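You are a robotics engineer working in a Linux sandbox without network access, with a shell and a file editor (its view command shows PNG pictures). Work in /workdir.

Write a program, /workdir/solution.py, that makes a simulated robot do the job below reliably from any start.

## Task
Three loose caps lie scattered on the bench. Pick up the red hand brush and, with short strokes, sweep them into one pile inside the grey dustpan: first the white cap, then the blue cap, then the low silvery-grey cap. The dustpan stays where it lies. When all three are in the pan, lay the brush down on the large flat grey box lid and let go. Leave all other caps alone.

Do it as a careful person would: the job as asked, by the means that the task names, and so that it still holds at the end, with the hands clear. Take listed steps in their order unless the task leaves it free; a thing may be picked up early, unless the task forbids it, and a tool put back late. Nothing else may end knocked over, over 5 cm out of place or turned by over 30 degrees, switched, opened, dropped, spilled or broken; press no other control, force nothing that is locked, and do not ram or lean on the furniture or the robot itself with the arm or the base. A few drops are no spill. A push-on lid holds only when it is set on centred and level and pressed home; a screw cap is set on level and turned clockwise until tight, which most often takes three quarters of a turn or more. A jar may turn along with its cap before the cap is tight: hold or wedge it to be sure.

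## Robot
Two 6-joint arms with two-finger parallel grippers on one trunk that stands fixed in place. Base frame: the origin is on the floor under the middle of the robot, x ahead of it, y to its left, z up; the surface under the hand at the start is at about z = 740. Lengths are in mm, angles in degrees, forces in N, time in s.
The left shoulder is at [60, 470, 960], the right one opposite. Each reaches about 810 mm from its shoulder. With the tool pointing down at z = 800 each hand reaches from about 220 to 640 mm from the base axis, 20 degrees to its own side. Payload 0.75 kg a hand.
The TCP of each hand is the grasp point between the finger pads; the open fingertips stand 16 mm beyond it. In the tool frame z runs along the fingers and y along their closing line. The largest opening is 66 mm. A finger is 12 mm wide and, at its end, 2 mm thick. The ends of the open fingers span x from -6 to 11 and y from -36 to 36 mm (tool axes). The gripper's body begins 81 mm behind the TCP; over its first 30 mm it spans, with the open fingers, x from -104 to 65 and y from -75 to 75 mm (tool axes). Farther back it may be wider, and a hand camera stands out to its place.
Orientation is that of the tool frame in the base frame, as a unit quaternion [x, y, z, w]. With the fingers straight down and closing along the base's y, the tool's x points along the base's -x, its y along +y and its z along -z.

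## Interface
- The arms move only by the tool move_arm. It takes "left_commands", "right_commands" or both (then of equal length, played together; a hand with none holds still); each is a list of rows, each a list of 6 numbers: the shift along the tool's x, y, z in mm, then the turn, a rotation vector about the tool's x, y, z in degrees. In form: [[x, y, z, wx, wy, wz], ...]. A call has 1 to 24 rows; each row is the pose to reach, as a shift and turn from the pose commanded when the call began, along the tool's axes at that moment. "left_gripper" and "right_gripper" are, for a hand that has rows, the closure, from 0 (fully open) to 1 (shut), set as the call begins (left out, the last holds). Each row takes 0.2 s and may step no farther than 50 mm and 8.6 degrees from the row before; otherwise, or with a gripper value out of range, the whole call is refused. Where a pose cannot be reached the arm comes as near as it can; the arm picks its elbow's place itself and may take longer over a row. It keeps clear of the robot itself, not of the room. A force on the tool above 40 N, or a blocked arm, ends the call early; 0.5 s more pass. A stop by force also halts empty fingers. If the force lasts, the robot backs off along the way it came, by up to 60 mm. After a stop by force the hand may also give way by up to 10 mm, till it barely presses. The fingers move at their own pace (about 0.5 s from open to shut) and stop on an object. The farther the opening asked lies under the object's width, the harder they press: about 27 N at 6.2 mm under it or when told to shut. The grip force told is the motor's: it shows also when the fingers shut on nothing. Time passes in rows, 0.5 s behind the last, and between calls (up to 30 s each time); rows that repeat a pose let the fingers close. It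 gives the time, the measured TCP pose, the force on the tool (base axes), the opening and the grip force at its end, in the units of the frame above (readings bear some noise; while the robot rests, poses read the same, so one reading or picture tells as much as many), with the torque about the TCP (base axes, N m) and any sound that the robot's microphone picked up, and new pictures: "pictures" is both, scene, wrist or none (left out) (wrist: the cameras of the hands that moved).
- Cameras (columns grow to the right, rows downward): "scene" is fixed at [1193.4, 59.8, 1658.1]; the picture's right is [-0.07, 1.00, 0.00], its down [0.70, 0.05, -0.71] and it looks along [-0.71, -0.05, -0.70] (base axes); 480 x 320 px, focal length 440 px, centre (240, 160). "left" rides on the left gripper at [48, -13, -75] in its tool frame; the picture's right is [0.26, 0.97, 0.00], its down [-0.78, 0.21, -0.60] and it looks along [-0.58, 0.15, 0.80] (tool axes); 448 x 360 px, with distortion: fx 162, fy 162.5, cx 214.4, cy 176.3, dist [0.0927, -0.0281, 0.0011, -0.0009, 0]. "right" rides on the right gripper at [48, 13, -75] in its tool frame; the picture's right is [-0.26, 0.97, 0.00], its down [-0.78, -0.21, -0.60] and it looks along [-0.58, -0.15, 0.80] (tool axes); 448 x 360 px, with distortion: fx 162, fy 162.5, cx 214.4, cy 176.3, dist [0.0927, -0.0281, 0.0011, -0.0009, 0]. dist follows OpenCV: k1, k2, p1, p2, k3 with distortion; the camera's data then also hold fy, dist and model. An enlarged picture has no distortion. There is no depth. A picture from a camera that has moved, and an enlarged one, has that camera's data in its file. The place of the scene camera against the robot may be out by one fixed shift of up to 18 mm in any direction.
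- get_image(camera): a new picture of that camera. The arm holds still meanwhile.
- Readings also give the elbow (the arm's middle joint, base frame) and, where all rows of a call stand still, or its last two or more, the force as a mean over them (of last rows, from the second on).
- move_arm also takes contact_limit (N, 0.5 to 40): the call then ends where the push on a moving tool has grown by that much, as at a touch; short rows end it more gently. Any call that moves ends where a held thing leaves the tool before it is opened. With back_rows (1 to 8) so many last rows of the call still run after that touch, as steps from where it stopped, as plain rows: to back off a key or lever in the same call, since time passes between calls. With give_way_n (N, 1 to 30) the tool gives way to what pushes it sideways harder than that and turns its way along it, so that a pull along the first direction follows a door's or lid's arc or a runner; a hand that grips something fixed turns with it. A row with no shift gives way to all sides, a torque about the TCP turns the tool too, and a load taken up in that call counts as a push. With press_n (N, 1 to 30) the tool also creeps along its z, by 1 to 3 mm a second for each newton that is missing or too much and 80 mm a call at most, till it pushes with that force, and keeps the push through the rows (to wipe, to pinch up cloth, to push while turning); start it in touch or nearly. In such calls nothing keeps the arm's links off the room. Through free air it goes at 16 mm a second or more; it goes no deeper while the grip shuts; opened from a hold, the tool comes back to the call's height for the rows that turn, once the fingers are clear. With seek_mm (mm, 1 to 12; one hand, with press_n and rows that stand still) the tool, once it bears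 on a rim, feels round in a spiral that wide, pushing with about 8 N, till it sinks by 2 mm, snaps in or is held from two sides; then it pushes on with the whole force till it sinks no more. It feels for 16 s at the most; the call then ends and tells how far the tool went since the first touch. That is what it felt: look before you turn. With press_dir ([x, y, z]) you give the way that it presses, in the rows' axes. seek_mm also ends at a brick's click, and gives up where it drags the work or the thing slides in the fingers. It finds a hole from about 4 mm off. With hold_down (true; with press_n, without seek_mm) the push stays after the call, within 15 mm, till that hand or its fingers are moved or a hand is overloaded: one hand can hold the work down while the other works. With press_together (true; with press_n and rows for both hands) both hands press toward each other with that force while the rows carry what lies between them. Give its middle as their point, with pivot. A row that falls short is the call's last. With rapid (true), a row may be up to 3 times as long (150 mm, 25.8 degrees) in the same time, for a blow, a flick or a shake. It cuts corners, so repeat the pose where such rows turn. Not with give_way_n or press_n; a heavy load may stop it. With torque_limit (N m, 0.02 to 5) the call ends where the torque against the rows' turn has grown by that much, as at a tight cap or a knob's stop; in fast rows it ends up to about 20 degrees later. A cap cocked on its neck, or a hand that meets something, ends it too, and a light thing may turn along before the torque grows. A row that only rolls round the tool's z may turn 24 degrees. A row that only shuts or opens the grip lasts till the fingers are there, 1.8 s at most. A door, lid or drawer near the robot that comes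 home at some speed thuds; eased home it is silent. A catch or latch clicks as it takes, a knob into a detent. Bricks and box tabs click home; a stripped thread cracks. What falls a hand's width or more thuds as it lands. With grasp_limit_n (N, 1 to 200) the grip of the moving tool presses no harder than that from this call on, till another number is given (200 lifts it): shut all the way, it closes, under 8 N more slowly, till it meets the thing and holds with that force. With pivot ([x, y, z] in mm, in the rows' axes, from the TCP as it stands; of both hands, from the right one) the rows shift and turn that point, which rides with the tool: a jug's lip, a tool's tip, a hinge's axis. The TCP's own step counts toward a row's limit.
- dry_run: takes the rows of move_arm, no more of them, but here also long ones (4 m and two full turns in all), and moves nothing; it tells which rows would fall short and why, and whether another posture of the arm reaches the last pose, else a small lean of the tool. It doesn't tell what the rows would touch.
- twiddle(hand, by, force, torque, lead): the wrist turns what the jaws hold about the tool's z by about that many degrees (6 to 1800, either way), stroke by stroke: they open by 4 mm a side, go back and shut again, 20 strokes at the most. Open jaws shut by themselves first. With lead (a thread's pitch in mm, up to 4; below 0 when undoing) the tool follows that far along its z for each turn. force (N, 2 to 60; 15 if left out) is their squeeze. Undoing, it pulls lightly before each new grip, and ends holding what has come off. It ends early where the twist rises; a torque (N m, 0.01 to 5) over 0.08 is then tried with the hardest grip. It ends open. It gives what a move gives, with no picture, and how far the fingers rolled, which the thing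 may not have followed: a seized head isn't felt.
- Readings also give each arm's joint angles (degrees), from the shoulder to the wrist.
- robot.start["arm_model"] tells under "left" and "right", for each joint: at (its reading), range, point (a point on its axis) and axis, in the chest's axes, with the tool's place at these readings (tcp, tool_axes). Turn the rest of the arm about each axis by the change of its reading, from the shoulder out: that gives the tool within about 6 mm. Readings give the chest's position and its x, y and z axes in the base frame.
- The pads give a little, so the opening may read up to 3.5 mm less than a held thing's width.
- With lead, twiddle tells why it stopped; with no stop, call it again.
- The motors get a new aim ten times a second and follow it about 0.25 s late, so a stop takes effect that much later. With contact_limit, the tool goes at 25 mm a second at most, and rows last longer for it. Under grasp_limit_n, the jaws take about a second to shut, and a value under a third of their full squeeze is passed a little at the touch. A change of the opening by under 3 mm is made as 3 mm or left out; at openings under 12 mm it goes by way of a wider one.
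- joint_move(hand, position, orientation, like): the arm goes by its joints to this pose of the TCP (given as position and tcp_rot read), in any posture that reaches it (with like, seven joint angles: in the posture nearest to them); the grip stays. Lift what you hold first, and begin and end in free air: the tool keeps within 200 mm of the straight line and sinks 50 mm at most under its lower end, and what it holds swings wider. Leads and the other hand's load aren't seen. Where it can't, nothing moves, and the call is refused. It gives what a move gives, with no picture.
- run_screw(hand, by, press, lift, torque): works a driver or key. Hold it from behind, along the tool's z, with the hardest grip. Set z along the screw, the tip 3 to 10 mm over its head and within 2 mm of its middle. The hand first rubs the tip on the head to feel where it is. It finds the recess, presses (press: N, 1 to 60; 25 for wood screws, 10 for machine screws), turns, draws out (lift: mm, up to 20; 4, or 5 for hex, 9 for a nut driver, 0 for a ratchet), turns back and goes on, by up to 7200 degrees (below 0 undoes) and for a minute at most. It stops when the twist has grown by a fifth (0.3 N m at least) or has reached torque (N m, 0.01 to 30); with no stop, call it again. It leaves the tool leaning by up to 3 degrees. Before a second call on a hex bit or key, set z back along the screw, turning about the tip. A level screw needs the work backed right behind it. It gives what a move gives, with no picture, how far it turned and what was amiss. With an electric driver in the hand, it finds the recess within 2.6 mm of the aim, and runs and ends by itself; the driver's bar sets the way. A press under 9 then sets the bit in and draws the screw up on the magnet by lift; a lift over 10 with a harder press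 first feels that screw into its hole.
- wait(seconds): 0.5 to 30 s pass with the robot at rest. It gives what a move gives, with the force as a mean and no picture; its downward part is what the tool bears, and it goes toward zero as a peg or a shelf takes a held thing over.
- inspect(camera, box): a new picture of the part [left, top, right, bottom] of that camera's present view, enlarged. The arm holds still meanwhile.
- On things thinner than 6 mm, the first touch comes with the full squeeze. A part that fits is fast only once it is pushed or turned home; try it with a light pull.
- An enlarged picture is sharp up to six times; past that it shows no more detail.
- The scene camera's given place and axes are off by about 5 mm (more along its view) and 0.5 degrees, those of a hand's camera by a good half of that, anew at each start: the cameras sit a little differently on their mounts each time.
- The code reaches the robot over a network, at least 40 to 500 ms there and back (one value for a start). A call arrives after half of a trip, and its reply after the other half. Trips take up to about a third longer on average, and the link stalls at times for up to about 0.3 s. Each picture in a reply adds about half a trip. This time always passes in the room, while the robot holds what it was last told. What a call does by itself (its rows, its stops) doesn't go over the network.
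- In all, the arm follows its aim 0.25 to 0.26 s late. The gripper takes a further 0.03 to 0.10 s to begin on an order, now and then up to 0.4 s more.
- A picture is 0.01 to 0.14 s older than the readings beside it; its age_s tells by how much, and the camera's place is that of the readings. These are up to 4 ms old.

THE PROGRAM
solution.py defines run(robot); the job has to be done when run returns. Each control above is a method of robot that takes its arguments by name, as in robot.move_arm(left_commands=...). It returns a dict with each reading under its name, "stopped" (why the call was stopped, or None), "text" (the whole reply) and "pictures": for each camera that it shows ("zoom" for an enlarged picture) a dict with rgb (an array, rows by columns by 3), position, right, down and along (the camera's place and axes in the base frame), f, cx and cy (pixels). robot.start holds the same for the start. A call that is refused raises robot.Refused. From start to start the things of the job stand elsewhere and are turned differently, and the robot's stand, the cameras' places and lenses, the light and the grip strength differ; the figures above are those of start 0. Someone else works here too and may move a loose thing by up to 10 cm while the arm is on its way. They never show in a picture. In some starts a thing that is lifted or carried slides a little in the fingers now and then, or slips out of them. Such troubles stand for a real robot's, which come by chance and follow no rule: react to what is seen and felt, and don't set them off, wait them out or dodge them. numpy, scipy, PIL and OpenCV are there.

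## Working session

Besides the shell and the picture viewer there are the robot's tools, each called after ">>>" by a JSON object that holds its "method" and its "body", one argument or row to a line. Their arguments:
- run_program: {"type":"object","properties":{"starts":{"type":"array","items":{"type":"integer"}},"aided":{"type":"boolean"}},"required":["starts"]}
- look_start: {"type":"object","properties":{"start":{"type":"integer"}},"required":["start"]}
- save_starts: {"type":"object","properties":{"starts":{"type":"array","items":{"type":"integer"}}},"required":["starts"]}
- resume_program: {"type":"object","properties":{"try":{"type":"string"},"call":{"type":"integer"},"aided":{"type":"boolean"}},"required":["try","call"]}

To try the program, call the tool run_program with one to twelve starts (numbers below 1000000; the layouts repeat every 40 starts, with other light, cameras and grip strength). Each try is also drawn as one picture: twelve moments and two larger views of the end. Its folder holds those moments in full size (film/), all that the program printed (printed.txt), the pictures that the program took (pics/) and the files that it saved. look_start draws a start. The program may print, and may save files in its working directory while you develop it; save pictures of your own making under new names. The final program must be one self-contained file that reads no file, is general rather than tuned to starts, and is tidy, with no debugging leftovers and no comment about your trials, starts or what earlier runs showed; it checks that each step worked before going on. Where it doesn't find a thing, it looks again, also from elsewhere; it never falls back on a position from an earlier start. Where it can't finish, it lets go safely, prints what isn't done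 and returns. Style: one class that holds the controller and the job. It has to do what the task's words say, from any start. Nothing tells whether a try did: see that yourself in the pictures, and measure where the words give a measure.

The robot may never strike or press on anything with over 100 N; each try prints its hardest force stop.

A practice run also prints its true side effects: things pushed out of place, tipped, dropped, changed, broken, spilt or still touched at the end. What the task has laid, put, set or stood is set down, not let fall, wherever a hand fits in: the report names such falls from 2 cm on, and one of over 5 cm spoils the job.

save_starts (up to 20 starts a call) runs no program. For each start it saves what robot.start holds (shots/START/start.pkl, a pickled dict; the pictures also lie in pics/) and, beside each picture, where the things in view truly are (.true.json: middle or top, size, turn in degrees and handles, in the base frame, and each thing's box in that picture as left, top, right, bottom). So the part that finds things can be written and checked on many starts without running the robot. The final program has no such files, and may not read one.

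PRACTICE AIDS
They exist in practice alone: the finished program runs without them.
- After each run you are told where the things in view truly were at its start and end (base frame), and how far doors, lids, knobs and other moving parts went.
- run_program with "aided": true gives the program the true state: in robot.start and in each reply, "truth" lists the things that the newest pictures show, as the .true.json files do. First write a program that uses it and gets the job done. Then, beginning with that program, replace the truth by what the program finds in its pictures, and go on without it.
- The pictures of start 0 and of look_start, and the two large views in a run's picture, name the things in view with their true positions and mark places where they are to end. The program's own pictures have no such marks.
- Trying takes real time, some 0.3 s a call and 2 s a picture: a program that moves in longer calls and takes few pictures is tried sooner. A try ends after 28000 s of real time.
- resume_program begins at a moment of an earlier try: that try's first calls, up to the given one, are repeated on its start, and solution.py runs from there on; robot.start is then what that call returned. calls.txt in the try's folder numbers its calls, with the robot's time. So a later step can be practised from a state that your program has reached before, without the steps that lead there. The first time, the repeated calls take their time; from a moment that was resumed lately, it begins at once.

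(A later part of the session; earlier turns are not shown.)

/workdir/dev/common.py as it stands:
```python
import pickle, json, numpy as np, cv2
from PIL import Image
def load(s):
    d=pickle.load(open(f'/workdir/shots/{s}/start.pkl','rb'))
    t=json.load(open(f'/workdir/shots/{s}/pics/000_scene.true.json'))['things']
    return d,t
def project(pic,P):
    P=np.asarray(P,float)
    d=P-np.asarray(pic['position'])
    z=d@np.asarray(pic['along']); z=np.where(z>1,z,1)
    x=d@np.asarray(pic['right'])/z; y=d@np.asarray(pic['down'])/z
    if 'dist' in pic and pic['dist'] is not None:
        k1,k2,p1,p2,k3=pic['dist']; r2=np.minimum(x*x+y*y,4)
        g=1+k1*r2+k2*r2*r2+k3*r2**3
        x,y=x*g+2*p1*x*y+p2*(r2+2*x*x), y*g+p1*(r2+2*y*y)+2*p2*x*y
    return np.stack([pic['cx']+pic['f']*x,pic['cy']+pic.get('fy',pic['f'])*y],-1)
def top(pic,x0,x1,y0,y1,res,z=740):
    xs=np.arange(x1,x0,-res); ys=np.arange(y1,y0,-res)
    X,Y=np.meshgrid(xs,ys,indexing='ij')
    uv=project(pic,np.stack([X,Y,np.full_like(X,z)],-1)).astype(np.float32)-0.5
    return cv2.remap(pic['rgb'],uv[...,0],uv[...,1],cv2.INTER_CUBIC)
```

```bash
cd /workdir; ls runs/004_start0 runs/004_start0/pics; cut -c1-700 runs/004_start0/printed.txt | head -30; cat runs/004_start0/calls.txt; python3 -c "
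from PIL import Image
import glob
fs=sorted(glob.glob('runs/004_start0/pics/*zoom*.png'))+sorted(glob.glob('runs/004_start33/pics/*zoom*.png'))
ims=[Image.open(f) for f in fs]; print([i.size for i in ims])
w=max(i.size[0] for i in ims);h=max(i.size[1] for i in ims)
M=Image.new('RGB',(w*3,h*2))
for k,i in enumerate(ims): M.paste(i,((k%3)*w,(k//3)*h))
M.save('pics/z.png')
"
```

```text
runs/004_start0:
calls.txt
film
film.png
pics
printed.txt
solution.py

runs/004_start0/pics:
000_left.json
000_left.png
000_right.json
000_right.png
000_scene.json
000_scene.png
001_zoom.json
001_zoom.png
002_zoom.json
002_zoom.png
003_zoom.json
003_zoom.png
/workdir/runs/004_start0 ['.link', 'solution.py', 'printed.txt', 'pics'] 2 3.13.15 (main, Aug  5 2026, 12:25:43) [GCC 15.3.0]
['Refused', 'start']
{'name': 'hand brush', 'centre': [349.0, -351.0, 779.0], 'size': [284.0, 36.0, 78.0], 'yaw': -46.0, 'tilt': 0, 'foot_top_z': [740.0, 818.0], 'handles': [[290.0, -290.0, 803.0]]}
{'name': 'ribbed cap', 'centre': [607.0, -54.0, 753.0], 'size': [58.0, 58.0, 26.0], 'yaw': -121.0, 'tilt': 0, 'foot_top_z': [740.0, 766.0]}
{'name': 'dustpan', 'centre': [494.0, 318.0, 772.0], 'size': [343.0, 245.0, 64.0], 'yaw': -87.0, 'tilt': 0, 'foot_top_z': [740.0, 804.0], 'handles': [[489.0, 436.0, 789.0]]}
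{'name': 'ribbed cap', 'centre': [436.0, -46.0, 753.0], 'size': [58.0, 58.0, 26.0], 'yaw': 19.0, 'tilt': 0, 'foot_top_z': [740.0, 766.0]}
{'name': 'short-shot cap', 'centre': [331.0, 56.0, 748.0], 'size': [58.0, 58.0, 17.0], 'yaw': 116.0, 'tilt': 0, 'foot_top_z': [740.0, 757.0]}
{'name': 'packing box lid', 'centre': [620.0, -324.0, 749.0], 'size': [318.0, 238.0, 18.0], 'yaw': 85.0, 'tilt': 0, 'foot_top_z': [740.0, 758.0]}
{'name': 'left bench drawer', 'centre': [383.0, 100.0, 616.0], 'handles': [[207.0, 100.0, 640.0]], 'moves': 'slides', 'axis': [-1.0, 0.0, 0.0], 'now': 0.0, 'shut_open': [0.0, 360.0]}
0.4871671199798584 4.00 times; it has an f, cx and cy of its own {'position': array([1193.4,   59.8, 1658.1]), 'right': array([-0.0663,  0.9978,  0.    ]), 'down': array([ 0.7016,  0.0466, -0.711 ]), 'along': array([-0.7094, -0.0472, -0.7032]), 'f': 1758.4, 'cx': 744.0, 'cy': 144.0, 'age_s': 0.115, 'rgb': (320, 480, 3)} ['stopped', 'text', '4.00 times; it has an f, cx and cy of its own', 'truth', 'pictures']
0.3030357360839844 2.96 times; it has an f, cx and cy of its own {'position': array([1193.4,   59.8, 1658.1]), 'right': array([-0.0663,  0.9978,  0.    ]), 'down': array([ 0.7016,  0.0466, -0.711 ]), 'along': array([-0.7094, -0.0472, -0.7032]), 'f': 1302.5, 'cx': -115.6, 'cy': -16.3, 'age_s': 0.105, 'rgb': (320, 480, 3)} ['stopped', 'text', '2.96 times; it has an f, cx and cy of its own', 'truth', 'pictures']
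0.41985607147216797 6.00 times; it has an f, cx and cy of its own {'position': array([1193.4,   59.8, 1658.1]), 'right': array([-0.0663,  0.9978,  0.    ]), 'down': array([ 0.7016,  0.0466, -0.711 ]), 'along': array([-0.7094, -0.0472, -0.7032]), 'f': 2637.6, 'cx': 132.0, 'cy': 73.0, 'age_s': 0.105, 'rgb': (320, 480, 3)} ['stopped', 'text', '6.00 times; it has an f, cx and cy of its own', 'truth', 'pictures']
{'stopped': None, 'text': 'left hand would fall short: row 1, 2 (row 1: the arm is stretched; short by 288.0 mm and 0.0 degrees; no clear posture reaches the last pose from here)', 'left hand would fall short': 'row 1, 2 (row 1: the arm is stretched; short by 288.0 mm and 0.0 degrees; no clear posture reaches the last pose from here)', 'truth': [{'name': 'hand brush', 'centre': [349.0, -351.0, 779.0], 'size': [284.0, 36.0, 78.0], 'yaw': -46.0, 'tilt': 0, 'foot_top_z': [740.0, 818.0], 'handles': [[290.0, -290.0, 803.0]]}, {'name': 'ribbed cap', 'centre': [607.0, -54.0, 753.0], 'size': [58.0, 58.0, 26.0], 'yaw': -121.0, 'tilt': 0, 'foot_top_z': [740.0, 766.0]}, {'name': 'dustpan', 'centre': [4
{'stopped': None, 'text': "time_s: 1.5\nleft_position: [344.8, 79.6, 989.2]\nleft_tcp_rot: [0.002, 1.0, 0.006, -0.004]\nleft_wrist_force: [-6.9, 9.7, -5.0]\nleft_mean force: [-6.99, 9.94, -5.76]\nleft_moment: [-0.24, -0.3, 0.01]\nleft_gripper_width: 66.0\nleft_gripper_force: 0.0\nleft_joint angles: [53.9, 26.4, 0.0, 66.2, 0.0, 88.3, 53.7]\nleft_elbow: [169.9, 319.2, 1201.9]\nright_position: [340.2, -243.0, 1095.8]\nright_tcp_rot: [0.0, 1.0, -0.003, -0.003]\nright_wrist_force: [-1.1, -1.1, -0.3]\nright_mean force: [-0.35, -0.86, 0.1]\nright_moment: [-0.05, 0.18, 0.03]\nright_gripper_width: 66.0\nright_gripper_force: 0.1\nright_joint angles: [39.0, 0.9, 0.0, 82.1, 0.0, 97.4, 39.0]\nright_elbow
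1 0.1 s inspect
2 0.3 s inspect
3 0.5 s inspect
4 0.7 s dry_run
5 1.5 s move_arm
[(480, 320), (480, 320), (480, 320), (480, 320), (480, 320), (480, 320)]
```

View /workdir/pics/z.png

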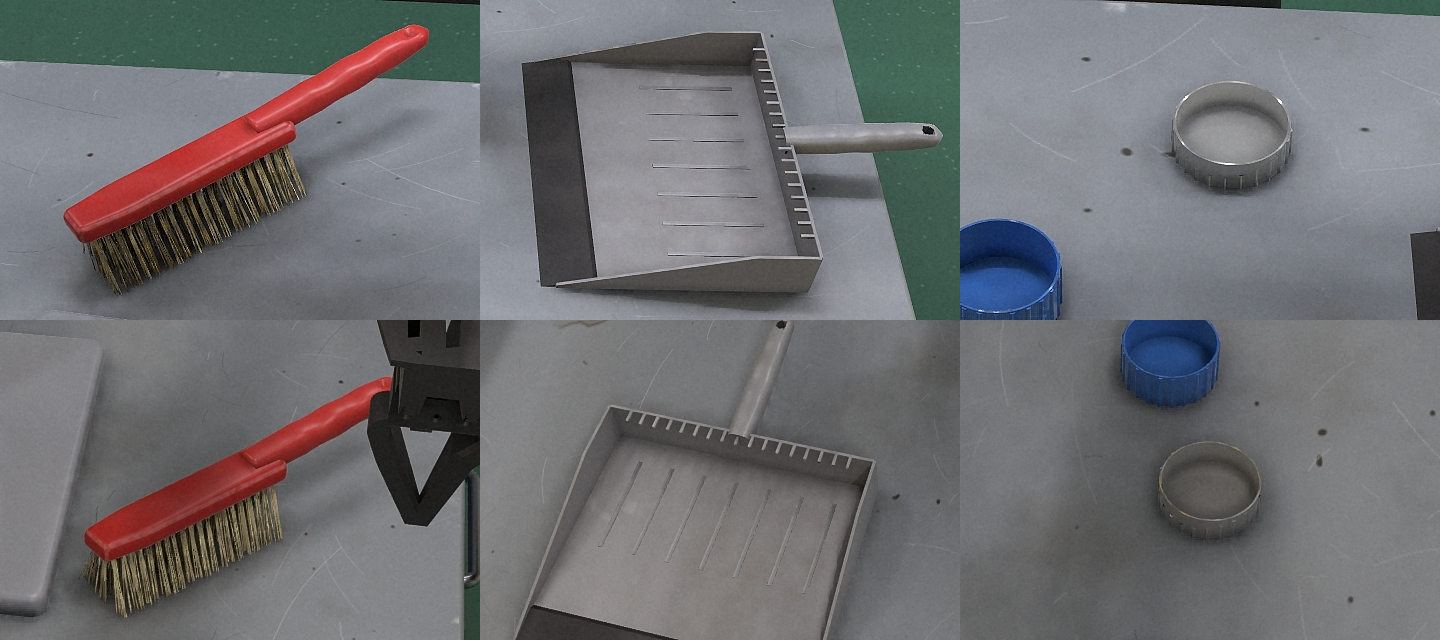

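```bash
cd /workdir; cat > dev/base.py <<'E'
import numpy as np, pickle, time
from scipy.spatial.transform import Rotation as Rot
SIDE={'left':1.0,'right':-1.0}
UPPER=np.hypot(59.55,300.); BEND=np.arctan2(59.55,300.); FORE=300.; HAND=199.7
def rz(a): c,s=np.cos(a),np.sin(a); return np.array([[c,-s,0],[s,c,0],[0,0,1.]])
def ry(a): c,s=np.cos(a),np.sin(a); return np.array([[c,0,s],[0,1.,0],[-s,0,c]])
def rx(a): c,s=np.cos(a),np.sin(a); return np.array([[1.,0,0],[0,c,-s],[0,s,c]])
def T(p,R):
    M=np.eye(4); M[:3,:3]=R; M[:3,3]=p; return M
def tool(p,yaw,tilt): return T(p,rz(np.radians(yaw))@ry(np.pi-np.radians(tilt)))
def shoulder(h): return np.array([60,470*SIDE[h],960.])
def fk(h,q):
    m=-SIDE[h]; A=rz(m*q[0]); F=A@ry(q[1]+q[2]); R=F@rz(m*q[3])@ry(q[4])@rz(m*q[5])
    return T(shoulder(h)+A@ry(q[1]+BEND)[:,2]*UPPER+F[:,2]*FORE+R[:,2]*HAND,R)
def ik(h,M):
    m=-SIDE[h]; w=M[:3,3]-HAND*M[:3,2]-shoulder(h)
    a=np.arctan2(w[1],w[0]); r=np.hypot(w[0],w[1]); D=np.hypot(r,w[2])
    c=(D*D-UPPER**2-FORE**2)/(2*UPPER*FORE)
    if abs(c)>1: return None
    e=np.arccos(c); s=np.arctan2(r,w[2])-np.arctan2(FORE*np.sin(e),UPPER+FORE*c)
    W=(rz(a)@ry(s+e)).T@M[:3,:3]
    return np.array([m*a,s-BEND,e+BEND,m*np.arctan2(W[1,2],W[0,2]),np.arccos(np.clip(W[2,2],-1,1)),m*np.arctan2(W[2,1],-W[2,0])])
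def dist(A,B): return np.linalg.norm(A[:3,3]-B[:3,3]), np.degrees(Rot.from_matrix(A[:3,:3].T@B[:3,:3]).magnitude())
def proj(p,P):
    d=np.array(P,float)-p['position']; z=d@p['along']
    return np.stack([p['cx']+p['f']*(d@p['right'])/z, p['cy']+p['f']*(d@p['down'])/z],-1)
class Base:
    def __init__(s,robot):
        s.robot=robot; s.r=robot.start; s.log=[]
        s.cmd={h:s.read(h) for h in SIDE}
        s.scene=robot.start['pictures'].get('scene')
    def read(s,h): return T(s.r[h+'_position'],Rot.from_quat(s.r[h+'_tcp_rot']).as_matrix())
    def play(s,paths,**kw):
        n=max(len(p) for p in paths.values())
        paths={h:p+[p[-1]]*(n-len(p)) for h,p in paths.items()}
        pics=kw.pop('pictures',None)
        for i in range(0,n,20):
            a={}
            for h,p in paths.items():
                I=np.linalg.inv(s.cmd[h]); rows=[]
                for M in p[i:i+20]:
                    D=I@M; rows.append([float(x) for x in np.r_[D[:3,3],np.degrees(Rot.from_matrix(D[:3,:3]).as_rotvec())]])
                a[h+'_commands']=rows; s.cmd[h]=p[i:i+20][-1]
            if pics and i+20>=n: a['pictures']=pics
            s.r=s.robot.move_arm(**a,**kw)
            s.log.append(dict(r=s.r,cmd=dict(s.cmd)))
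            if s.r['stopped']:
                print('STOP',s.r['stopped'])
                for h in paths: s.cmd[h]=s.read(h)
                break
        return s.r
    def line(s,h,M,mm=30,deg=6,A=None):
        A=s.cmd[h] if A is None else A; d,a=dist(A,M); n=int(max(1,np.ceil(d/mm),np.ceil(a/deg)))
        w=Rot.from_matrix(A[:3,:3].T@M[:3,:3]).as_rotvec()
        return [T(A[:3,3]+(M[:3,3]-A[:3,3])*t,A[:3,:3]@Rot.from_rotvec(w*t).as_matrix()) for t in np.arange(1,n+1)/n]
    def swing(s,h,M,mm=45,deg=8):
        a,b=ik(h,s.cmd[h]),ik(h,M); n=1
        while True:
            P=[fk(h,a+(b-a)*t) for t in np.arange(n+1)/n]
            d=np.array([dist(x,y) for x,y in zip(P,P[1:])]).max(0)
            k=max(d[0]/mm,d[1]/deg)
            if k<=1: return P[1:]
            n=max(n+1,int(n*k))
    def park(s,h): return fk(h,np.radians([-70,-15,95,0,100,0]))
    def err(s,h):
        M=s.read(h); C=s.cmd[h]
        return 'lag',np.round(M[:3,3]-C[:3,3],1),np.round(np.degrees(Rot.from_matrix(M[:3,:3]@C[:3,:3].T).as_rotvec()),1),'F',s.r[h+'_wrist_force']
    def zoom(s,P,k=4):
        u,v=proj(s.scene,P); w,h=480/k,320/k
        l=int(np.clip(u-w/2,0,480-w)); t=int(np.clip(v-h/2,0,320-h))
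        r=s.robot.inspect(camera='scene',box=[l,t,int(l+w),int(t+h)])
        s.log.append(dict(r=r,cmd=dict(s.cmd)))
        return r
    def truth(s,name,r=None):
        r=r or s.r
        return [t for t in r.get('truth',[]) if t['name']==name]
    def save(s): pickle.dump(dict(start=s.robot.start,log=s.log),open('log.pkl','wb'))
E
cat > solution.py <<'E'
import sys; sys.path.insert(0,'/workdir/dev')
from base import *
def run(robot):
    b=Base(robot)
    b.play({h:b.swing(h,b.park(h)) for h in SIDE},pictures='scene')
    for h in SIDE: print(h,b.err(h))
    for i in range(3):
        for j in range(3):
            r=robot.inspect(camera='scene',box=[i*160,[0,106,213][j],i*160+160,[0,106,213][j]+107]); b.log.append(dict(r=r))
    b.save()
E
cd dev; python3 -c "
from base import *
from common import load
d,t=load(0)
for h in SIDE:
    q=np.radians(np.delete(d[h+'_joint angles'],2)); M=fk(h,q); print(M.round(3),d[h+'_position'],np.degrees(ik(h,M)))
    print(fk(h,np.radians([-70,-15,95,0,100,0])).round(1))
"
```

```text
[[-1.00000e+00  4.00000e-03 -8.00000e-03  3.44941e+02]
 [ 3.00000e-03  1.00000e+00  1.10000e-02  7.92490e+01]
 [ 8.00000e-03  1.10000e-02 -1.00000e+00  9.88423e+02]
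 [ 0.00000e+00  0.00000e+00  0.00000e+00  1.00000e+00]] [345.1, 79.1, 989.0] [ 5.39000000e+01  2.64000000e+01  6.63000000e+01 -2.92511168e-17
  8.81000000e+01  5.37000000e+01]
[[-3.0000e-01 -9.0000e-01 -0.0000e+00  1.5420e+02]
 [-9.0000e-01  3.0000e-01 -0.0000e+00  7.2870e+02]
 [ 0.0000e+00  0.0000e+00 -1.0000e+00  1.1176e+03]
 [ 0.0000e+00  0.0000e+00  0.0000e+00  1.0000e+00]]
[[-1.000000e+00 -0.000000e+00 -5.000000e-03  3.402580e+02]
 [ 0.000000e+00  1.000000e+00 -4.000000e-03 -2.430520e+02]
 [ 5.000000e-03 -4.000000e-03 -1.000000e+00  1.095893e+03]
 [ 0.000000e+00  0.000000e+00  0.000000e+00  1.000000e+00]] [340.1, -243.0, 1095.8] [3.90000000e+01 9.00000000e-01 8.21000000e+01 1.07093763e-16
 9.74000000e+01 3.90000000e+01]
[[-3.0000e-01  9.0000e-01 -0.0000e+00  1.5420e+02]
 [ 9.0000e-01  3.0000e-01  0.0000e+00 -7.2870e+02]
 [ 0.0000e+00  0.0000e+00 -1.0000e+00  1.1176e+03]
 [ 0.0000e+00  0.0000e+00  0.0000e+00  1.0000e+00]]
```

>>> {"method": "run_program", "body": {
  "starts": [0,1,10,25],
  "aided": true
}}

```text
start 0: the program ran to its end; ended at 8 s after 11 calls; force stops 0; side effects: none; picture: runs/005_start0/film.png
truly, at the start (base frame, mm): hand brush middle [349.0, -351.0, 779.0], turned -46.0 degrees; ribbed cap middle [607.0, -54.0, 753.0], turned -121.0 degrees; dustpan middle [494.0, 318.0, 772.0], turned -87.0 degrees; ribbed cap middle [436.0, -46.0, 753.0], turned 19.0 degrees; short-shot cap middle [331.0, 56.0, 748.0], turned 116.0 degrees; packing box lid middle [620.0, -324.0, 749.0], turned 85.0 degrees; left bench drawer middle [383.0, 100.0, 616.0], slid to 0.0 (shut 0.0, open 360.0)
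truly, at the end (base frame, mm): hand brush middle [349.0, -351.0, 779.0], turned -46.0 degrees; ribbed cap middle [607.0, -54.0, 753.0], turned -121.0 degrees; dustpan middle [494.0, 318.0, 772.0], turned -87.0 degrees; ribbed cap middle [436.0, -46.0, 753.0], turned 19.0 degrees; short-shot cap middle [331.0, 56.0, 748.0], turned 116.0 degrees; packing box lid middle [620.0, -324.0, 749.0], turned 85.0 degrees
truly, parts that move: left bench drawer slides from 0 (shut) to 360 (open) mm: 0 at the start, 0 to 0 on the way, 0 at the end
left ('lag', array([ -0.2,   6.8, -14.6]), array([-2.3, -0.3,  0. ]), 'F', [5.0, 12.5, 6.4])
right ('lag', array([ 0.1, -4.6, -8.7]), array([ 2.2, -0.4,  0. ]), 'F', [5.4, -10.9, 5.6])

start 1: the program ran to its end; ended at 9 s after 11 calls; force stops 0; side effects: none; picture: runs/005_start1/film.png
truly, at the start (base frame, mm): hand brush middle [344.0, -335.0, 779.0], turned 6.0 degrees; ribbed cap middle [593.0, -17.0, 753.0], turned -41.0 degrees; dustpan middle [631.0, 334.0, 772.0], turned 136.0 degrees; ribbed cap middle [430.0, -25.0, 753.0], turned 61.0 degrees; short-shot cap middle [343.0, 98.0, 748.0], turned 144.0 degrees; packing box lid middle [640.0, -290.0, 749.0], turned -90.0 degrees; right bench drawer middle [383.0, -400.0, 616.0], slid to 0.0 (shut 0.0, open 360.0); left bench drawer middle [383.0, 150.0, 616.0], slid to 0.0 (shut 0.0, open 360.0)
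truly, at the end (base frame, mm): hand brush middle [344.0, -335.0, 779.0], turned 6.0 degrees; ribbed cap middle [593.0, -17.0, 753.0], turned -41.0 degrees; dustpan middle [631.0, 334.0, 772.0], turned 136.0 degrees; ribbed cap middle [430.0, -25.0, 753.0], turned 61.0 degrees; short-shot cap middle [343.0, 98.0, 748.0], turned 144.0 degrees; packing box lid middle [640.0, -290.0, 749.0], turned -90.0 degrees
truly, parts that move: right bench drawer slides from 0 (shut) to 360 (open) mm: 0 at the start, 0 to 0 on the way, 0 at the end; left bench drawer slides from 0 (shut) to 360 (open) mm: 0 at the start, 0 to 0 on the way, 0 at the end
left ('lag', array([ 1.2,  4.5, -9.1]), array([-2.2, -0.5, -0. ]), 'F', [4.4, 11.0, 5.8])
right ('lag', array([ 2.1, -5.5, -8.9]), array([ 1.8, -0.4,  0.2]), 'F', [5.6, -11.3, 5.6])

start 10: the program ran to its end; ended at 8 s after 11 calls; force stops 0; side effects: none; picture: runs/005_start10/film.png
truly, at the start (base frame, mm): hand brush middle [436.0, -242.0, 779.0], turned 73.0 degrees; ribbed cap middle [593.0, 33.0, 753.0], turned -36.0 degrees; dustpan middle [640.0, 319.0, 772.0], turned 59.0 degrees; ribbed cap middle [450.0, 10.0, 753.0], turned -90.0 degrees; short-shot cap middle [345.0, 107.0, 748.0], turned 154.0 degrees; packing box lid middle [640.0, -290.0, 749.0], turned -90.0 degrees; left bench drawer middle [383.0, 150.0, 616.0], slid to 0.0 (shut 0.0, open 360.0)
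truly, at the end (base frame, mm): hand brush middle [436.0, -242.0, 779.0], turned 73.0 degrees; ribbed cap middle [593.0, 33.0, 753.0], turned -36.0 degrees; dustpan middle [640.0, 319.0, 772.0], turned 59.0 degrees; ribbed cap middle [450.0, 10.0, 753.0], turned -90.0 degrees; short-shot cap middle [345.0, 107.0, 748.0], turned 154.0 degrees; packing box lid middle [640.0, -290.0, 749.0], turned -90.0 degrees
truly, parts that move: left bench drawer slides from 0 (shut) to 360 (open) mm: 0 at the start, 0 to 0 on the way, 0 at the end
left ('lag', array([ 4.3,  4.6, -9.1]), array([-2.1, -0.2, -0.2]), 'F', [5.6, 11.8, 5.8])
right ('lag', array([  2. ,  -5.3, -10.7]), array([ 2.2, -0.3,  0.2]), 'F', [4.2, -10.4, 3.1])

start 25: the program ran to its end; ended at 8 s after 11 calls; force stops 0; side effects: none; picture: runs/005_start25/film.png
truly, at the start (base frame, mm): hand brush middle [320.0, -291.0, 779.0], turned 32.0 degrees; ribbed cap middle [614.0, 99.0, 753.0], turned -161.0 degrees; dustpan middle [604.0, 387.0, 772.0], turned 165.0 degrees; ribbed cap middle [400.0, 110.0, 753.0], turned -90.0 degrees; short-shot cap middle [293.0, 202.0, 748.0], turned -39.0 degrees; packing box lid middle [590.0, -190.0, 749.0], turned -90.0 degrees
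truly, at the end (base frame, mm): hand brush middle [320.0, -291.0, 779.0], turned 32.0 degrees; ribbed cap middle [614.0, 99.0, 753.0], turned -161.0 degrees; dustpan middle [604.0, 387.0, 772.0], turned 165.0 degrees; ribbed cap middle [400.0, 110.0, 753.0], turned -90.0 degrees; short-shot cap middle [293.0, 202.0, 748.0], turned -39.0 degrees; packing box lid middle [590.0, -190.0, 749.0], turned -90.0 degrees
left ('lag', array([ 0.8,  2.8, -9.5]), array([-1.8, -0.4,  0. ]), 'F', [4.7, 8.9, 5.0])
right ('lag', array([  3.3,  -5.5, -11. ]), array([ 2.1, -0.4, -0. ]), 'F', [5.8, -12.4, 5.9])
```

```bash
cd /workdir; cat >> dev/base.py <<'E'
    def settle(s,h,M,n=2,**kw):
        for i in range(n):
            N=s.read(h); C=s.cmd[h]
            s.play({h:s.line(h,T(C[:3,3]+M[:3,3]-N[:3,3],M[:3,:3]@N[:3,:3].T@C[:3,:3]))},**(kw if i==n-1 else {}))
    def brush(s,r=None):
        t=s.truth('hand brush',r)
        if not t: return None
        t=t[0]; c=np.array(t['centre']); hd=np.array(t['handles'][0]); d=c-hd
        return dict(c=c,h=hd,yaw=t['yaw'],tilt=t['tilt'],foot=t['foot_top_z'][0],pitch=round(float(np.degrees(np.arcsin(d[2]/np.linalg.norm(d))+np.arctan2(24,85))),1))
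E
cat > solution.py <<'E'
import sys; sys.path.insert(0,'/workdir/dev')
from base import *
np.set_printoptions(precision=1,suppress=True,linewidth=200)
def run(robot):
    b=Base(robot); h='right'
    B=b.brush(); yaw=B['yaw']; u=np.array([np.cos(np.radians(yaw)),np.sin(np.radians(yaw)),0])
    def rep(n):
        r=b.zoom(b.read(h)[:3,3]+70*u*0,3); B=b.brush(r); M=b.read(h)
        print(n,'tcp',M[:3,3],'w',b.r[h+'_gripper_width'],b.r[h+'_gripper_force'],*b.err(h))
        if B: print('      ',B,'handle in tool',(np.linalg.inv(M)@np.r_[B['h'],1])[:3],'centre',(np.linalg.inv(M)@np.r_[B['c'],1])[:3])
    for tilt,off in((30,0),(30,70)):
        B=b.brush(b.zoom(B['c'],2)); yaw=B['yaw']; u=np.array([np.cos(np.radians(yaw)),np.sin(np.radians(yaw)),0])
        p=B['h']+u*off
        G=tool(p,yaw,tilt); up=lambda z,M=G:T(M[:3,3]+[0,0,z],M[:3,:3])
        b.play({h:b.swing(h,up(100)),'left':b.swing('left',b.park('left'))}); b.settle(h,up(100),1,pictures='wrist'); rep('hover')
        b.play({h:b.line(h,up(25,T(b.cmd[h][:3,3]-[0,0,100],b.cmd[h][:3,:3])))}); b.settle(h,G,2,pictures='wrist'); rep('down')
        b.play({h:[b.cmd[h]]*3},right_gripper=1.0,pictures='wrist'); rep('shut')
        C=b.cmd[h]
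        b.play({h:b.line(h,up(80,C))},pictures='wrist'); rep('lift')
        b.robot.wait(seconds=5); rep('wait')
        for (x,y,z,a) in((420,-200,900,45),(480,-20,880,45),(480,-20,880,100),(400,-300,900,-30)):
            b.play({h:b.swing(h,tool([x,y,z],a,tilt))},pictures='wrist'); rep('at')
        b.play({h:b.swing(h,up(80,C))}); rep('back')
        for z in (20,10,0,-10,-20):
            b.play({h:b.line(h,up(z,C),10)}); rep('z%d'%z)
        b.play({h:b.line(h,C)})
        b.play({h:[b.cmd[h]]*3},right_gripper=0.0); b.play({h:b.line(h,up(100,C))}); rep('open')
    b.save()
E
```

```text
(no output)
```

>>> {"method": "run_program", "body": {
  "starts": [7],
  "aided": true
}}

```text
start 7: the program ran to its end; ended at 95 s after 79 calls; force stops 0; side effects: mould brush was pushed out of place; box lid was pushed out of place; picture: runs/006_start7/film.png
truly, at the start (base frame, mm): hand brush middle [361.0, -276.0, 779.0], turned 88.0 degrees; ribbed cap middle [588.0, -30.0, 753.0], turned 134.0 degrees; dustpan middle [506.0, 302.0, 772.0], turned 2.0 degrees; ribbed cap middle [434.0, 5.0, 753.0], turned 8.0 degrees; short-shot cap middle [346.0, 107.0, 748.0], turned 101.0 degrees; packing box lid middle [603.0, -290.0, 749.0], turned 92.0 degrees; left bench drawer middle [383.0, 150.0, 616.0], slid to 0.0 (shut 0.0, open 360.0)
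truly, at the end (base frame, mm): hand brush middle [355.0, -257.0, 779.0], turned 84.0 degrees; ribbed cap middle [639.0, 33.0, 753.0], turned 86.0 degrees; dustpan middle [504.0, 310.0, 772.0], turned 1.0 degrees; ribbed cap middle [434.0, 5.0, 753.0], turned 8.0 degrees; short-shot cap middle [346.0, 107.0, 748.0], turned 101.0 degrees; packing box lid middle [637.0, -462.0, 749.0], turned 99.0 degrees; marker pen middle [539.0, -650.0, 749.0], turned -70.0 degrees
truly, parts that move: left bench drawer slides from 0 (shut) to 360 (open) mm: 0 at the start, 0 to 0 on the way, 0 at the end; right bench drawer slides from 0 (shut) to 360 (open) mm: 0 at the start, 0 to 0 on the way, 0 at the end
([477.,  -7., 856.]), 'h': array([491., -90., 883.]), 'yaw': 100.0, 'tilt': 1, 'foot': 814.0, 'pitch': -2.0} handle in tool [ 58.4   0.3 -38.7] centre [-2.  -0.4 25.8]
at tcp [ 399.6 -300.9  890.3] w 35.7 32.5 lag [-0.4 -0.9 -9.7] [-0.6  1.5 -0.3] F [13.6, 11.1, -6.1]
       {'c': array([ 412., -313.,  867.]), 'h': array([ 341., -269.,  895.]), 'yaw': -31.0, 'tilt': 3, 'foot': 822.0, 'pitch': -2.8} handle in tool [ 56.1  -2.1 -36.4] centre [-3.3 -3.7 28.6]
back tcp [ 349.3 -275.1  870. ] w 35.7 31.9 lag [-1.7  1.7 -6.5] [-0.3  1.7  0.1] F [16.0, 5.2, -7.6]
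       {'c': array([ 350., -260.,  849.]), 'h': array([ 344., -344.,  875.]), 'yaw': 85.0, 'tilt': 3, 'foot': 805.0, 'pitch': -1.4} handle in tool [ 58.3   0.5 -37.4] centre [-3.3 -0.4 25.7]
z20 tcp [ 353.  -274.5  822.3] w 35.7 32.7 lag [2.  2.3 5.8] [ 0.6 -0.4  0.1] F [4.4, -0.5, 4.7]
       {'c': array([ 354., -259.,  801.]), 'h': array([ 347., -343.,  826.]), 'yaw': 85.0, 'tilt': 1, 'foot': 760.0, 'pitch': -0.8} handle in tool [ 58.    1.  -37.1] centre [-3.   0.  26.2]
z10 tcp [ 353.3 -273.9  812.1] w 35.7 32.5 lag [2.3 2.9 5.6] [ 0.6 -0.4  0.1] F [3.3, -0.4, 4.5]
       {'c': array([ 355., -259.,  791.]), 'h': array([ 348., -343.,  816.]), 'yaw': 85.0, 'tilt': 1, 'foot': 750.0, 'pitch': -0.8} handle in tool [ 58.4   0.3 -37.6] centre [-2.6 -0.7 25.7]
z0 tcp [ 353.5 -273.3  802.3] w 35.7 32.4 lag [2.5 3.5 5.8] [ 0.6 -0.4  0. ] F [4.7, -0.5, 5.4]
       {'c': array([ 355., -258.,  781.]), 'h': array([ 348., -342.,  806.]), 'yaw': 85.0, 'tilt': 1, 'foot': 740.0, 'pitch': -0.8} handle in tool [ 58.1   0.4 -37.2] centre [-2.8 -0.5 26.1]
z-10 tcp [ 357.2 -273.1  799.4] w 35.7 33.2 lag [ 6.2  3.7 12.9] [ 1.3 -1.4 -0. ] F [-2.6, -6.2, 19.9]
       {'c': array([ 360., -258.,  779.]), 'h': array([ 351., -342.,  803.]), 'yaw': 84.0, 'tilt': 0, 'foot': 739.0, 'pitch': -0.1} handle in tool [ 57.9   0.9 -38. ] centre [-2.9 -1.4 25.3]
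z-20 tcp [ 363.8 -274.1  799. ] w 35.7 32.9 lag [12.8  2.7 22.5] [ 1.9 -2.9 -0.6] F [-11.0, -11.8, 33.1]
       {'c': array([ 367., -259.,  779.]), 'h': array([ 357., -343.,  802.]), 'yaw': 84.0, 'tilt': 2, 'foot': 738.0, 'pitch': 0.6} handle in tool [ 57.8   0.7 -38.3] centre [-2.8 -1.2 25.1]
open tcp [ 346.8 -275.2  887.6] w 65.5 0.1 lag [-4.2  1.6 -8.9] [-0.2  1.7 -0.2] F [-1.9, -0.2, -11.0]
       {'c': array([ 355., -257.,  779.]), 'h': array([ 346., -341.,  803.]), 'yaw': 84.0, 'tilt': 0, 'foot': 740.0, 'pitch': -0.1} handle in tool [98.  -7.8 42.6] centre [ 35.3 -11.1 104. ]
```

```bash
cd /workdir; cat runs/006_start7/printed.txt | sed -e "s/array//g; s/  */ /g" | head -44
```

```text
hover tcp [ 358.2 -360.6 903. ] w 66.1 0.1 lag [ 0.3 1.6 -3.9] [0.7 1.1 0.4] F [15.5, 1.0, -1.9]
 {'c': ([ 361., -276., 779.]), 'h': ([ 357., -360., 803.]), 'yaw': 88.0, 'tilt': 0, 'foot': 740.0, 'pitch': -0.2} handle in tool [49.9 1.3 86.7] centre [-10.6 0.2 149.8]
down tcp [ 355.8 -358.8 801.6] w 66.1 0.1 lag [2.3 4.9 6.3] [ 1.1 -0.5 -0.1] F [2.8, -0.4, 6.9]
 {'c': ([ 361., -276., 779.]), 'h': ([ 357., -360., 803.]), 'yaw': 88.0, 'tilt': 0, 'foot': 740.0, 'pitch': -0.2} handle in tool [ 0.3 -1.2 -1.8] centre [-60.3 -2.2 61.3]
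shut tcp [ 355.9 -359.3 800.6] w 21.5 32.8 lag [2.4 4.4 5.3] [ 0.7 -0.6 0.1] F [-0.6, 0.0, 6.5]
 {'c': ([ 360., -276., 779.]), 'h': ([ 357., -360., 803.]), 'yaw': 87.0, 'tilt': 0, 'foot': 740.0, 'pitch': -0.2} handle in tool [-0.6 -1.1 -2.4] centre [-61.6 -1.3 60.2]
lift tcp [ 348.3 -362.3 865. ] w 21.8 33.0 lag [ -5.2 1.4 -10.3] [0.3 1.8 0.2] F [-2.5, 2.4, -12.6]
 {'c': ([ 350., -287., 820.]), 'h': ([ 349., -361., 869.]), 'yaw': 88.0, 'tilt': 19, 'foot': 737.0, 'pitch': -17.7} handle in tool [-3.1 -0.5 -2.9] centre [-43.5 -1.2 76.2]
wait tcp [ 348.3 -362.3 865. ] w 21.8 33.0 lag [ -5.2 1.4 -10.3] [0.3 1.8 0.2] F [-2.5, 2.4, -12.6]
 {'c': ([ 352., -288., 821.]), 'h': ([ 351., -360., 871.]), 'yaw': 88.0, 'tilt': 19, 'foot': 737.0, 'pitch': -19.0} handle in tool [-5.1 -2.3 -4.2] centre [-43.3 -3.2 74.7]
at tcp [ 416.8 -203.8 897.2] w 21.5 33.0 lag [-3.2 -3.8 -2.8] [-0.3 0.9 0.2] F [-11.2, -9.4, 0.8]
 {'c': ([ 465., -158., 838.]), 'h': ([ 420., -203., 899.]), 'yaw': 44.0, 'tilt': 28, 'foot': 736.0, 'pitch': -28.0} handle in tool [-3.3 -1.7 -0.2] centre [-29.2 -2.4 84.1]
at tcp [478. -19.9 883.6] w 21.5 32.7 lag [-2. 0.1 3.6] [ 0.2 -0.2 0.2] F [-15.1, -16.8, -0.3]
 {'c': ([530., 27., 828.]), 'h': ([482., -20., 885.]), 'yaw': 44.0, 'tilt': 24, 'foot': 734.0, 'pitch': -24.5} handle in tool [-3.1 -2.9 0.2] centre [-32.4 -3.8 83.3]
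at tcp [478.9 -21.6 878.3] w 21.5 32.9 lag [-1.1 -1.6 -1.7] [-0.7 0. -0.4] F [-24.9, -19.9, -2.5]
 {'c': ([469., 48., 827.]), 'h': ([480., -21., 881.]), 'yaw': 98.0, 'tilt': 22, 'foot': 737.0, 'pitch': -21.9} handle in tool [-1.7 -1.2 -2.2] centre [-36.2 -2. 79.1]
at tcp [ 399. -299.4 890.6] w 21.5 33.4 lag [-1. 0.6 -9.4] [-0.6 1.6 -0.4] F [13.5, 11.4, -5.4]
 {'c': ([ 467., -346., 856.]), 'h': ([ 398., -303., 891.]), 'yaw': -32.0, 'tilt': 8, 'foot': 798.0, 'pitch': -7.5} handle in tool [-1. -3.6 0.2] centre [-55.2 -5. 70.2]
back tcp [ 353.6 -362.5 868.8] w 21.5 32.8 lag [ 0.1 1.2 -6.5] [0.1 1. 0. ] F [15.0, 2.1, -8.8]
 {'c': ([ 359., -280., 843.]), 'h': ([ 354., -364., 870.]), 'yaw': 86.0, 'tilt': 3, 'foot': 798.0, 'pitch': -2.0} handle in tool [ 0.7 -0.4 -1.8] centre [-59.7 -3.2 62.7]
z20 tcp [ 356.6 -361.5 820.5] w 21.5 33.0 lag [3.1 2.2 5.2] [ 0.4 -0.6 0. ] F [4.4, -1.5, 5.3]
 {'c': ([ 363., -279., 794.]), 'h': ([ 357., -363., 821.]), 'yaw': 86.0, 'tilt': 2, 'foot': 751.0, 'pitch': -2.0} handle in tool [ 1. -0.5 -1.2] centre [-58.8 -3.5 63.9]
z10 tcp [ 355.8 -361.4 810. ] w 21.5 33.0 lag [2.3 2.3 4.7] [ 0.4 -0.7 0.2] F [4.5, -1.1, 5.5]
 {'c': ([ 362., -279., 784.]), 'h': ([ 356., -363., 811.]), 'yaw': 86.0, 'tilt': 2, 'foot': 740.0, 'pitch': -2.0} handle in tool [ 0.9 -0.3 -1.7] centre [-59. -3.5 63.4]
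z0 tcp [ 356.8 -360.7 801.7] w 21.5 33.2 lag [3.3 3. 6.4] [ 0.8 -1. 0. ] F [1.1, -2.1, 10.7]
 {'c': ([ 363., -278., 779.]), 'h': ([ 358., -362., 803.]), 'yaw': 86.0, 'tilt': 1, 'foot': 740.0, 'pitch': -0.2} handle in tool [ 0.4 -1.3 -1.7] centre [-60.5 -3.1 61. ]
z-10 tcp [ 358.1 -360.3 793.6] w 21.8 33.4 lag [4.6 3.4 8.3] [ 0.8 -1.2 -0. ] F [0.4, -3.0, 12.0]
 {'c': ([ 364., -277., 780.]), 'h': ([ 358., -363., 794.]), 'yaw': 86.0, 'tilt': 7, 'foot': 725.0, 'pitch': 6.5} handle in tool [ 2.1 -0. -1.7] centre [-65.5 -2.7 53.5]
z-20 tcp [ 358.2 -360.8 783. ] w 21.8 33.1 lag [4.7 2.9 7.7] [ 0.8 -1.2 -0.2] F [2.1, -2.7, 11.1]
 {'c': ([ 365., -277., 781.]), 'h': ([ 358., -365., 783.]), 'yaw': 86.0, 'tilt': 14, 'foot': 708.0, 'pitch': 14.5} handle in tool [ 3.6 0. -2.1] centre [-71.7 -3.4 43.8]
open tcp [ 346.4 -361.9 887.8] w 66.1 0.0 lag [-7.1 1.8 -7.5] [ 0.6 1.3 -0.1] F [-1.8, 0.5, -10.6]
 {'c': ([ 356., -257., 779.]), 'h': ([ 350., -342., 803.]), 'yaw': 86.0, 'tilt': 0, 'foot': 740.0, 'pitch': 0.0} handle in tool [24.4 -5.9 83.5] centre [-37.8 -9.5 146.3]
hover tcp [ 354.9 -270.7 905.7] w 66.1 0.1 lag [-5.5 -1.3 2.7] [0.5 0.2 0.1] F [-12.5, -5.7, 1.1]
 {'c': ([ 356., -257., 779.]), 'h': ([ 350., -342., 803.]), 'yaw': 86.0, 'tilt': 0, 'foot': 740.0, 'pitch': 0.0} handle in tool [113.5 1.1 52.6] centre [ 52.1 1.3 116.3]
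down tcp [ 354.7 -272.1 799.9] w 66.1 0.0 lag [3.7 4.7 3.4] [ 0.8 -0.4 0.2] F [3.6, 2.8, 1.2]
 {'c': ([ 356., -257., 779.]), 'h': ([ 350., -342., 803.]), 'yaw': 86.0, 'tilt': 0, 'foot': 740.0, 'pitch': 0.0} handle in tool [ 59.3 -0.3 -37.5] centre [-2.8 -0.3 25.7]
shut tcp [ 353.6 -272.9 799.1] w 35.7 32.6 lag [2.6 3.9 2.6] [ 0.8 -0.2 0.1] F [8.2, 2.1, 2.0]
 {'c': ([ 355., -257., 779.]), 'h': ([ 348., -342., 803.]), 'yaw': 85.0, 'tilt': 0, 'foot': 740.0, 'pitch': 0.1} handle in tool [ 58.3 0.5 -37.8] centre [-3.9 -0.4 25.4]
lift tcp [ 344.1 -277.8 865.5] w 35.7 32.9 lag [ -6.9 -1. -11. ] [-0.5 1.6 0.2] F [-2.1, 1.7, -14.4]
 {'c': ([ 345., -262., 845.]), 'h': ([ 339., -346., 871.]), 'yaw': 85.0, 'tilt': 3, 'foot': 802.0, 'pitch': -1.4} handle in tool [ 57.6 0.4 -37.3] centre [-4.2 -0.6 25.5]
wait tcp [ 344.1 -277.8 865.5] w 35.7 32.9 lag [ -6.9 -1. -11. ] [-0.5 1.6 0.2] F [-2.1, 1.7, -14.4]
 {'c': ([ 347., -262., 847.]), 'h': ([ 341., -346., 873.]), 'yaw': 85.0, 'tilt': 3, 'foot': 804.0, 'pitch': -1.4} handle in tool [ 56.5 -1.5 -39.1] centre [-5.3 -2.5 23.8]
at tcp [ 414.7 -203.3 898.8] w 35.7 32.4 lag [-5.3 -3.3 -1.2] [-0.1 1. 0.1] F [-11.9, -9.1, 0.5]
 {'c': ([ 426., -193., 876.]), 'h': ([ 366., -252., 903.]), 'yaw': 44.0, 'tilt': 2, 'foot': 833.0, 'pitch': -2.0} handle in tool [ 58. 0.2 -37.3] centre [-2.2 -1. 27.3]
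```

View /workdir/runs/006_start7/film.png

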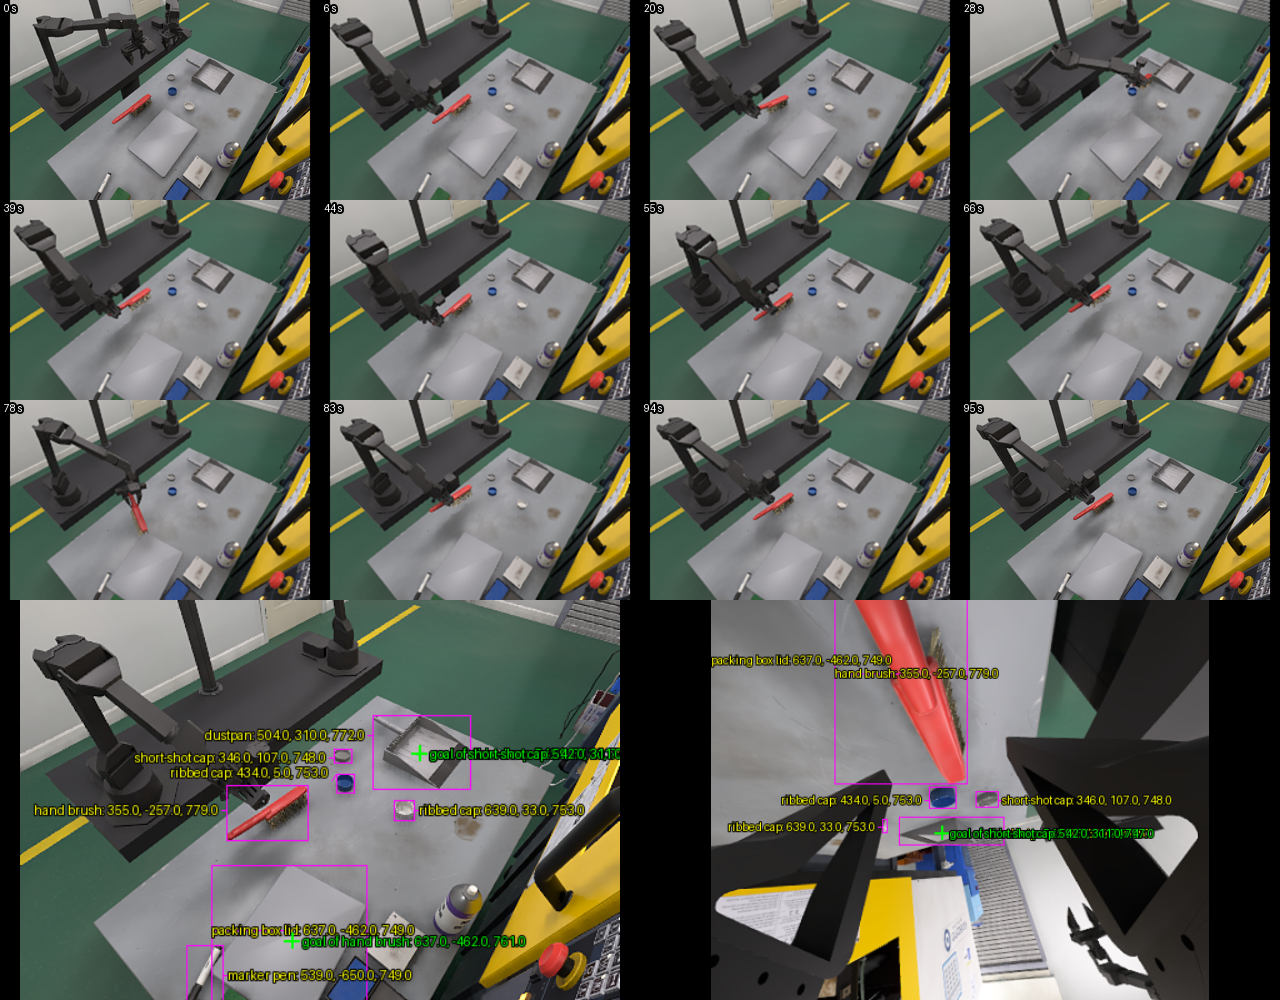

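```bash
cd /workdir/dev; cat > camerr.py <<'E'
from common import *
from scipy.optimize import least_squares
from scipy.spatial.transform import Rotation as Rot
np.set_printoptions(precision=1,suppress=True,linewidth=200)
for s in range(0,40):
    d,_=load(s); out=[]
    for h in('left','right'):
        t=json.load(open(f'/workdir/shots/{s}/pics/000_{h}.true.json'))['things']; p=d['pictures'][h]
        P=[];U=[]
        for x in t:
            if 'cap' in x['name'] and 'box' in x and min(x['box'][:2])>0 and x['box'][2]<447: P.append(x['centre']);U.append([(x['box'][0]+x['box'][2])/2,(x['box'][1]+x['box'][3])/2])
        if len(P)<2: continue
        def f(w):
            R=Rot.from_rotvec(np.radians(w)).as_matrix(); q=dict(p); 
            for k in('right','down','along'): q[k]=R@p[k]
            return (project(q,P)-U).ravel()
        r=least_squares(f,np.zeros(3)); out.append((h,len(P),r.x,round(np.abs(r.fun).max(),1)))
    if s<16: print(s,*out)
E
python3 camerr.py | sed 's/array//g; s/np.float64//g'
cd ..; cat > solution.py <<'E'
import sys; sys.path.insert(0,'/workdir/dev')
from base import *
def run(robot):
    b=Base(robot); rng=np.random.default_rng(int(abs(robot.start['left_position'][1])*10))
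    b.play({h:b.swing(h,b.park(h)) for h in SIDE})
    out=[]
    for k in range(16):
        tg={}
        for h in SIDE:
            while True:
                a=rng.uniform(-15,20)*SIDE[h]*-1; r=rng.uniform(280,700)
                p=shoulder(h)+[r*np.cos(np.radians(a)),r*np.sin(np.radians(a)),-50 if h=='left' else 50]
                if h=='right' and r>500: continue
                M=tool(p,a+rng.uniform(-80,80),rng.uniform(10,45)); q=ik(h,M)
                if q is not None and q[2]>0.6 and q[4]<2.1 and q[1]<1.15: break
            tg[h]=M
        b.play({h:b.swing(h,tg[h]) for h in SIDE}); out.append((0,dict(b.cmd),b.r))
        for j in range(3):
            d=rng.normal(size=3)*[1,1,0.3]; d/=np.linalg.norm(d)
            for st in (5,5,10,20):
                P={h:T(b.cmd[h][:3,3]+d*st,b.cmd[h][:3,:3]) for h in SIDE}
                if any(ik(h,P[h]) is None for h in SIDE): break
                b.play({h:b.line(h,P[h],10) for h in SIDE}); out.append((1,dict(b.cmd),b.r))
        b.r=robot.wait(seconds=1); out.append((2,dict(b.cmd),b.r))
    pickle.dump(out,open('hyst.pkl','wb'))
E
```

```text
0 ('left', 3, ([ 0.1, -1.8, -0.1]), (6.2))
1 ('left', 3, ([ 4. , -0.6, -6.1]), (3.9)) ('right', 2, ([ 4. ,  3.2, -6. ]), (7.3))
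2 ('left', 2, ([-0.5,  1.3, -1.9]), (2.4)) ('right', 2, ([1.1, 0.8, 0.5]), (0.2))
3 ('right', 2, ([-2.1, -2.9,  1.1]), (0.0))
4 ('left', 3, ([-0.1, -2.8, -4.4]), (2.6)) ('right', 2, ([-3.9, -1.1,  3.1]), (1.3))
5 ('left', 3, ([-1.8,  3.3,  2.2]), (1.5)) ('right', 2, ([-0.4,  1.6, -1.3]), (0.1))
6 ('left', 2, ([ 4.8, -1.7, -6.4]), (3.2))
7 ('left', 3, ([-2.9,  0.8, -1. ]), (1.9)) ('right', 3, ([-0.5, -1. , -0.8]), (4.2))
8 ('left', 2, ([-1.5, -1.9, -3.8]), (1.9)) ('right', 2, ([ 2.7, -0.2, -0.1]), (2.2))
9 ('left', 2, ([ 1.8, -2.9, -6.2]), (0.5)) ('right', 2, ([-1.3, -1.8, -2.6]), (0.4))
10 ('left', 3, ([-1. ,  0.6, -3.9]), (4.2)) ('right', 2, ([-4.6, -1.8,  1.1]), (1.5))
11 ('left', 2, ([ 1.5, -0.1, -6.8]), (0.1))
12 ('left', 2, ([ 1.6, -0.6,  0.1]), (0.9)) ('right', 3, ([ 2.9,  1.6, -1.3]), (1.0))
13 ('left', 3, ([ 0.8, -0.2, -6.6]), (2.6))
14 ('left', 2, ([ 1.7, -0.5, -0.6]), (0.5))
15 ('left', 3, ([-2.8,  1.4, -2.8]), (1.3))
```

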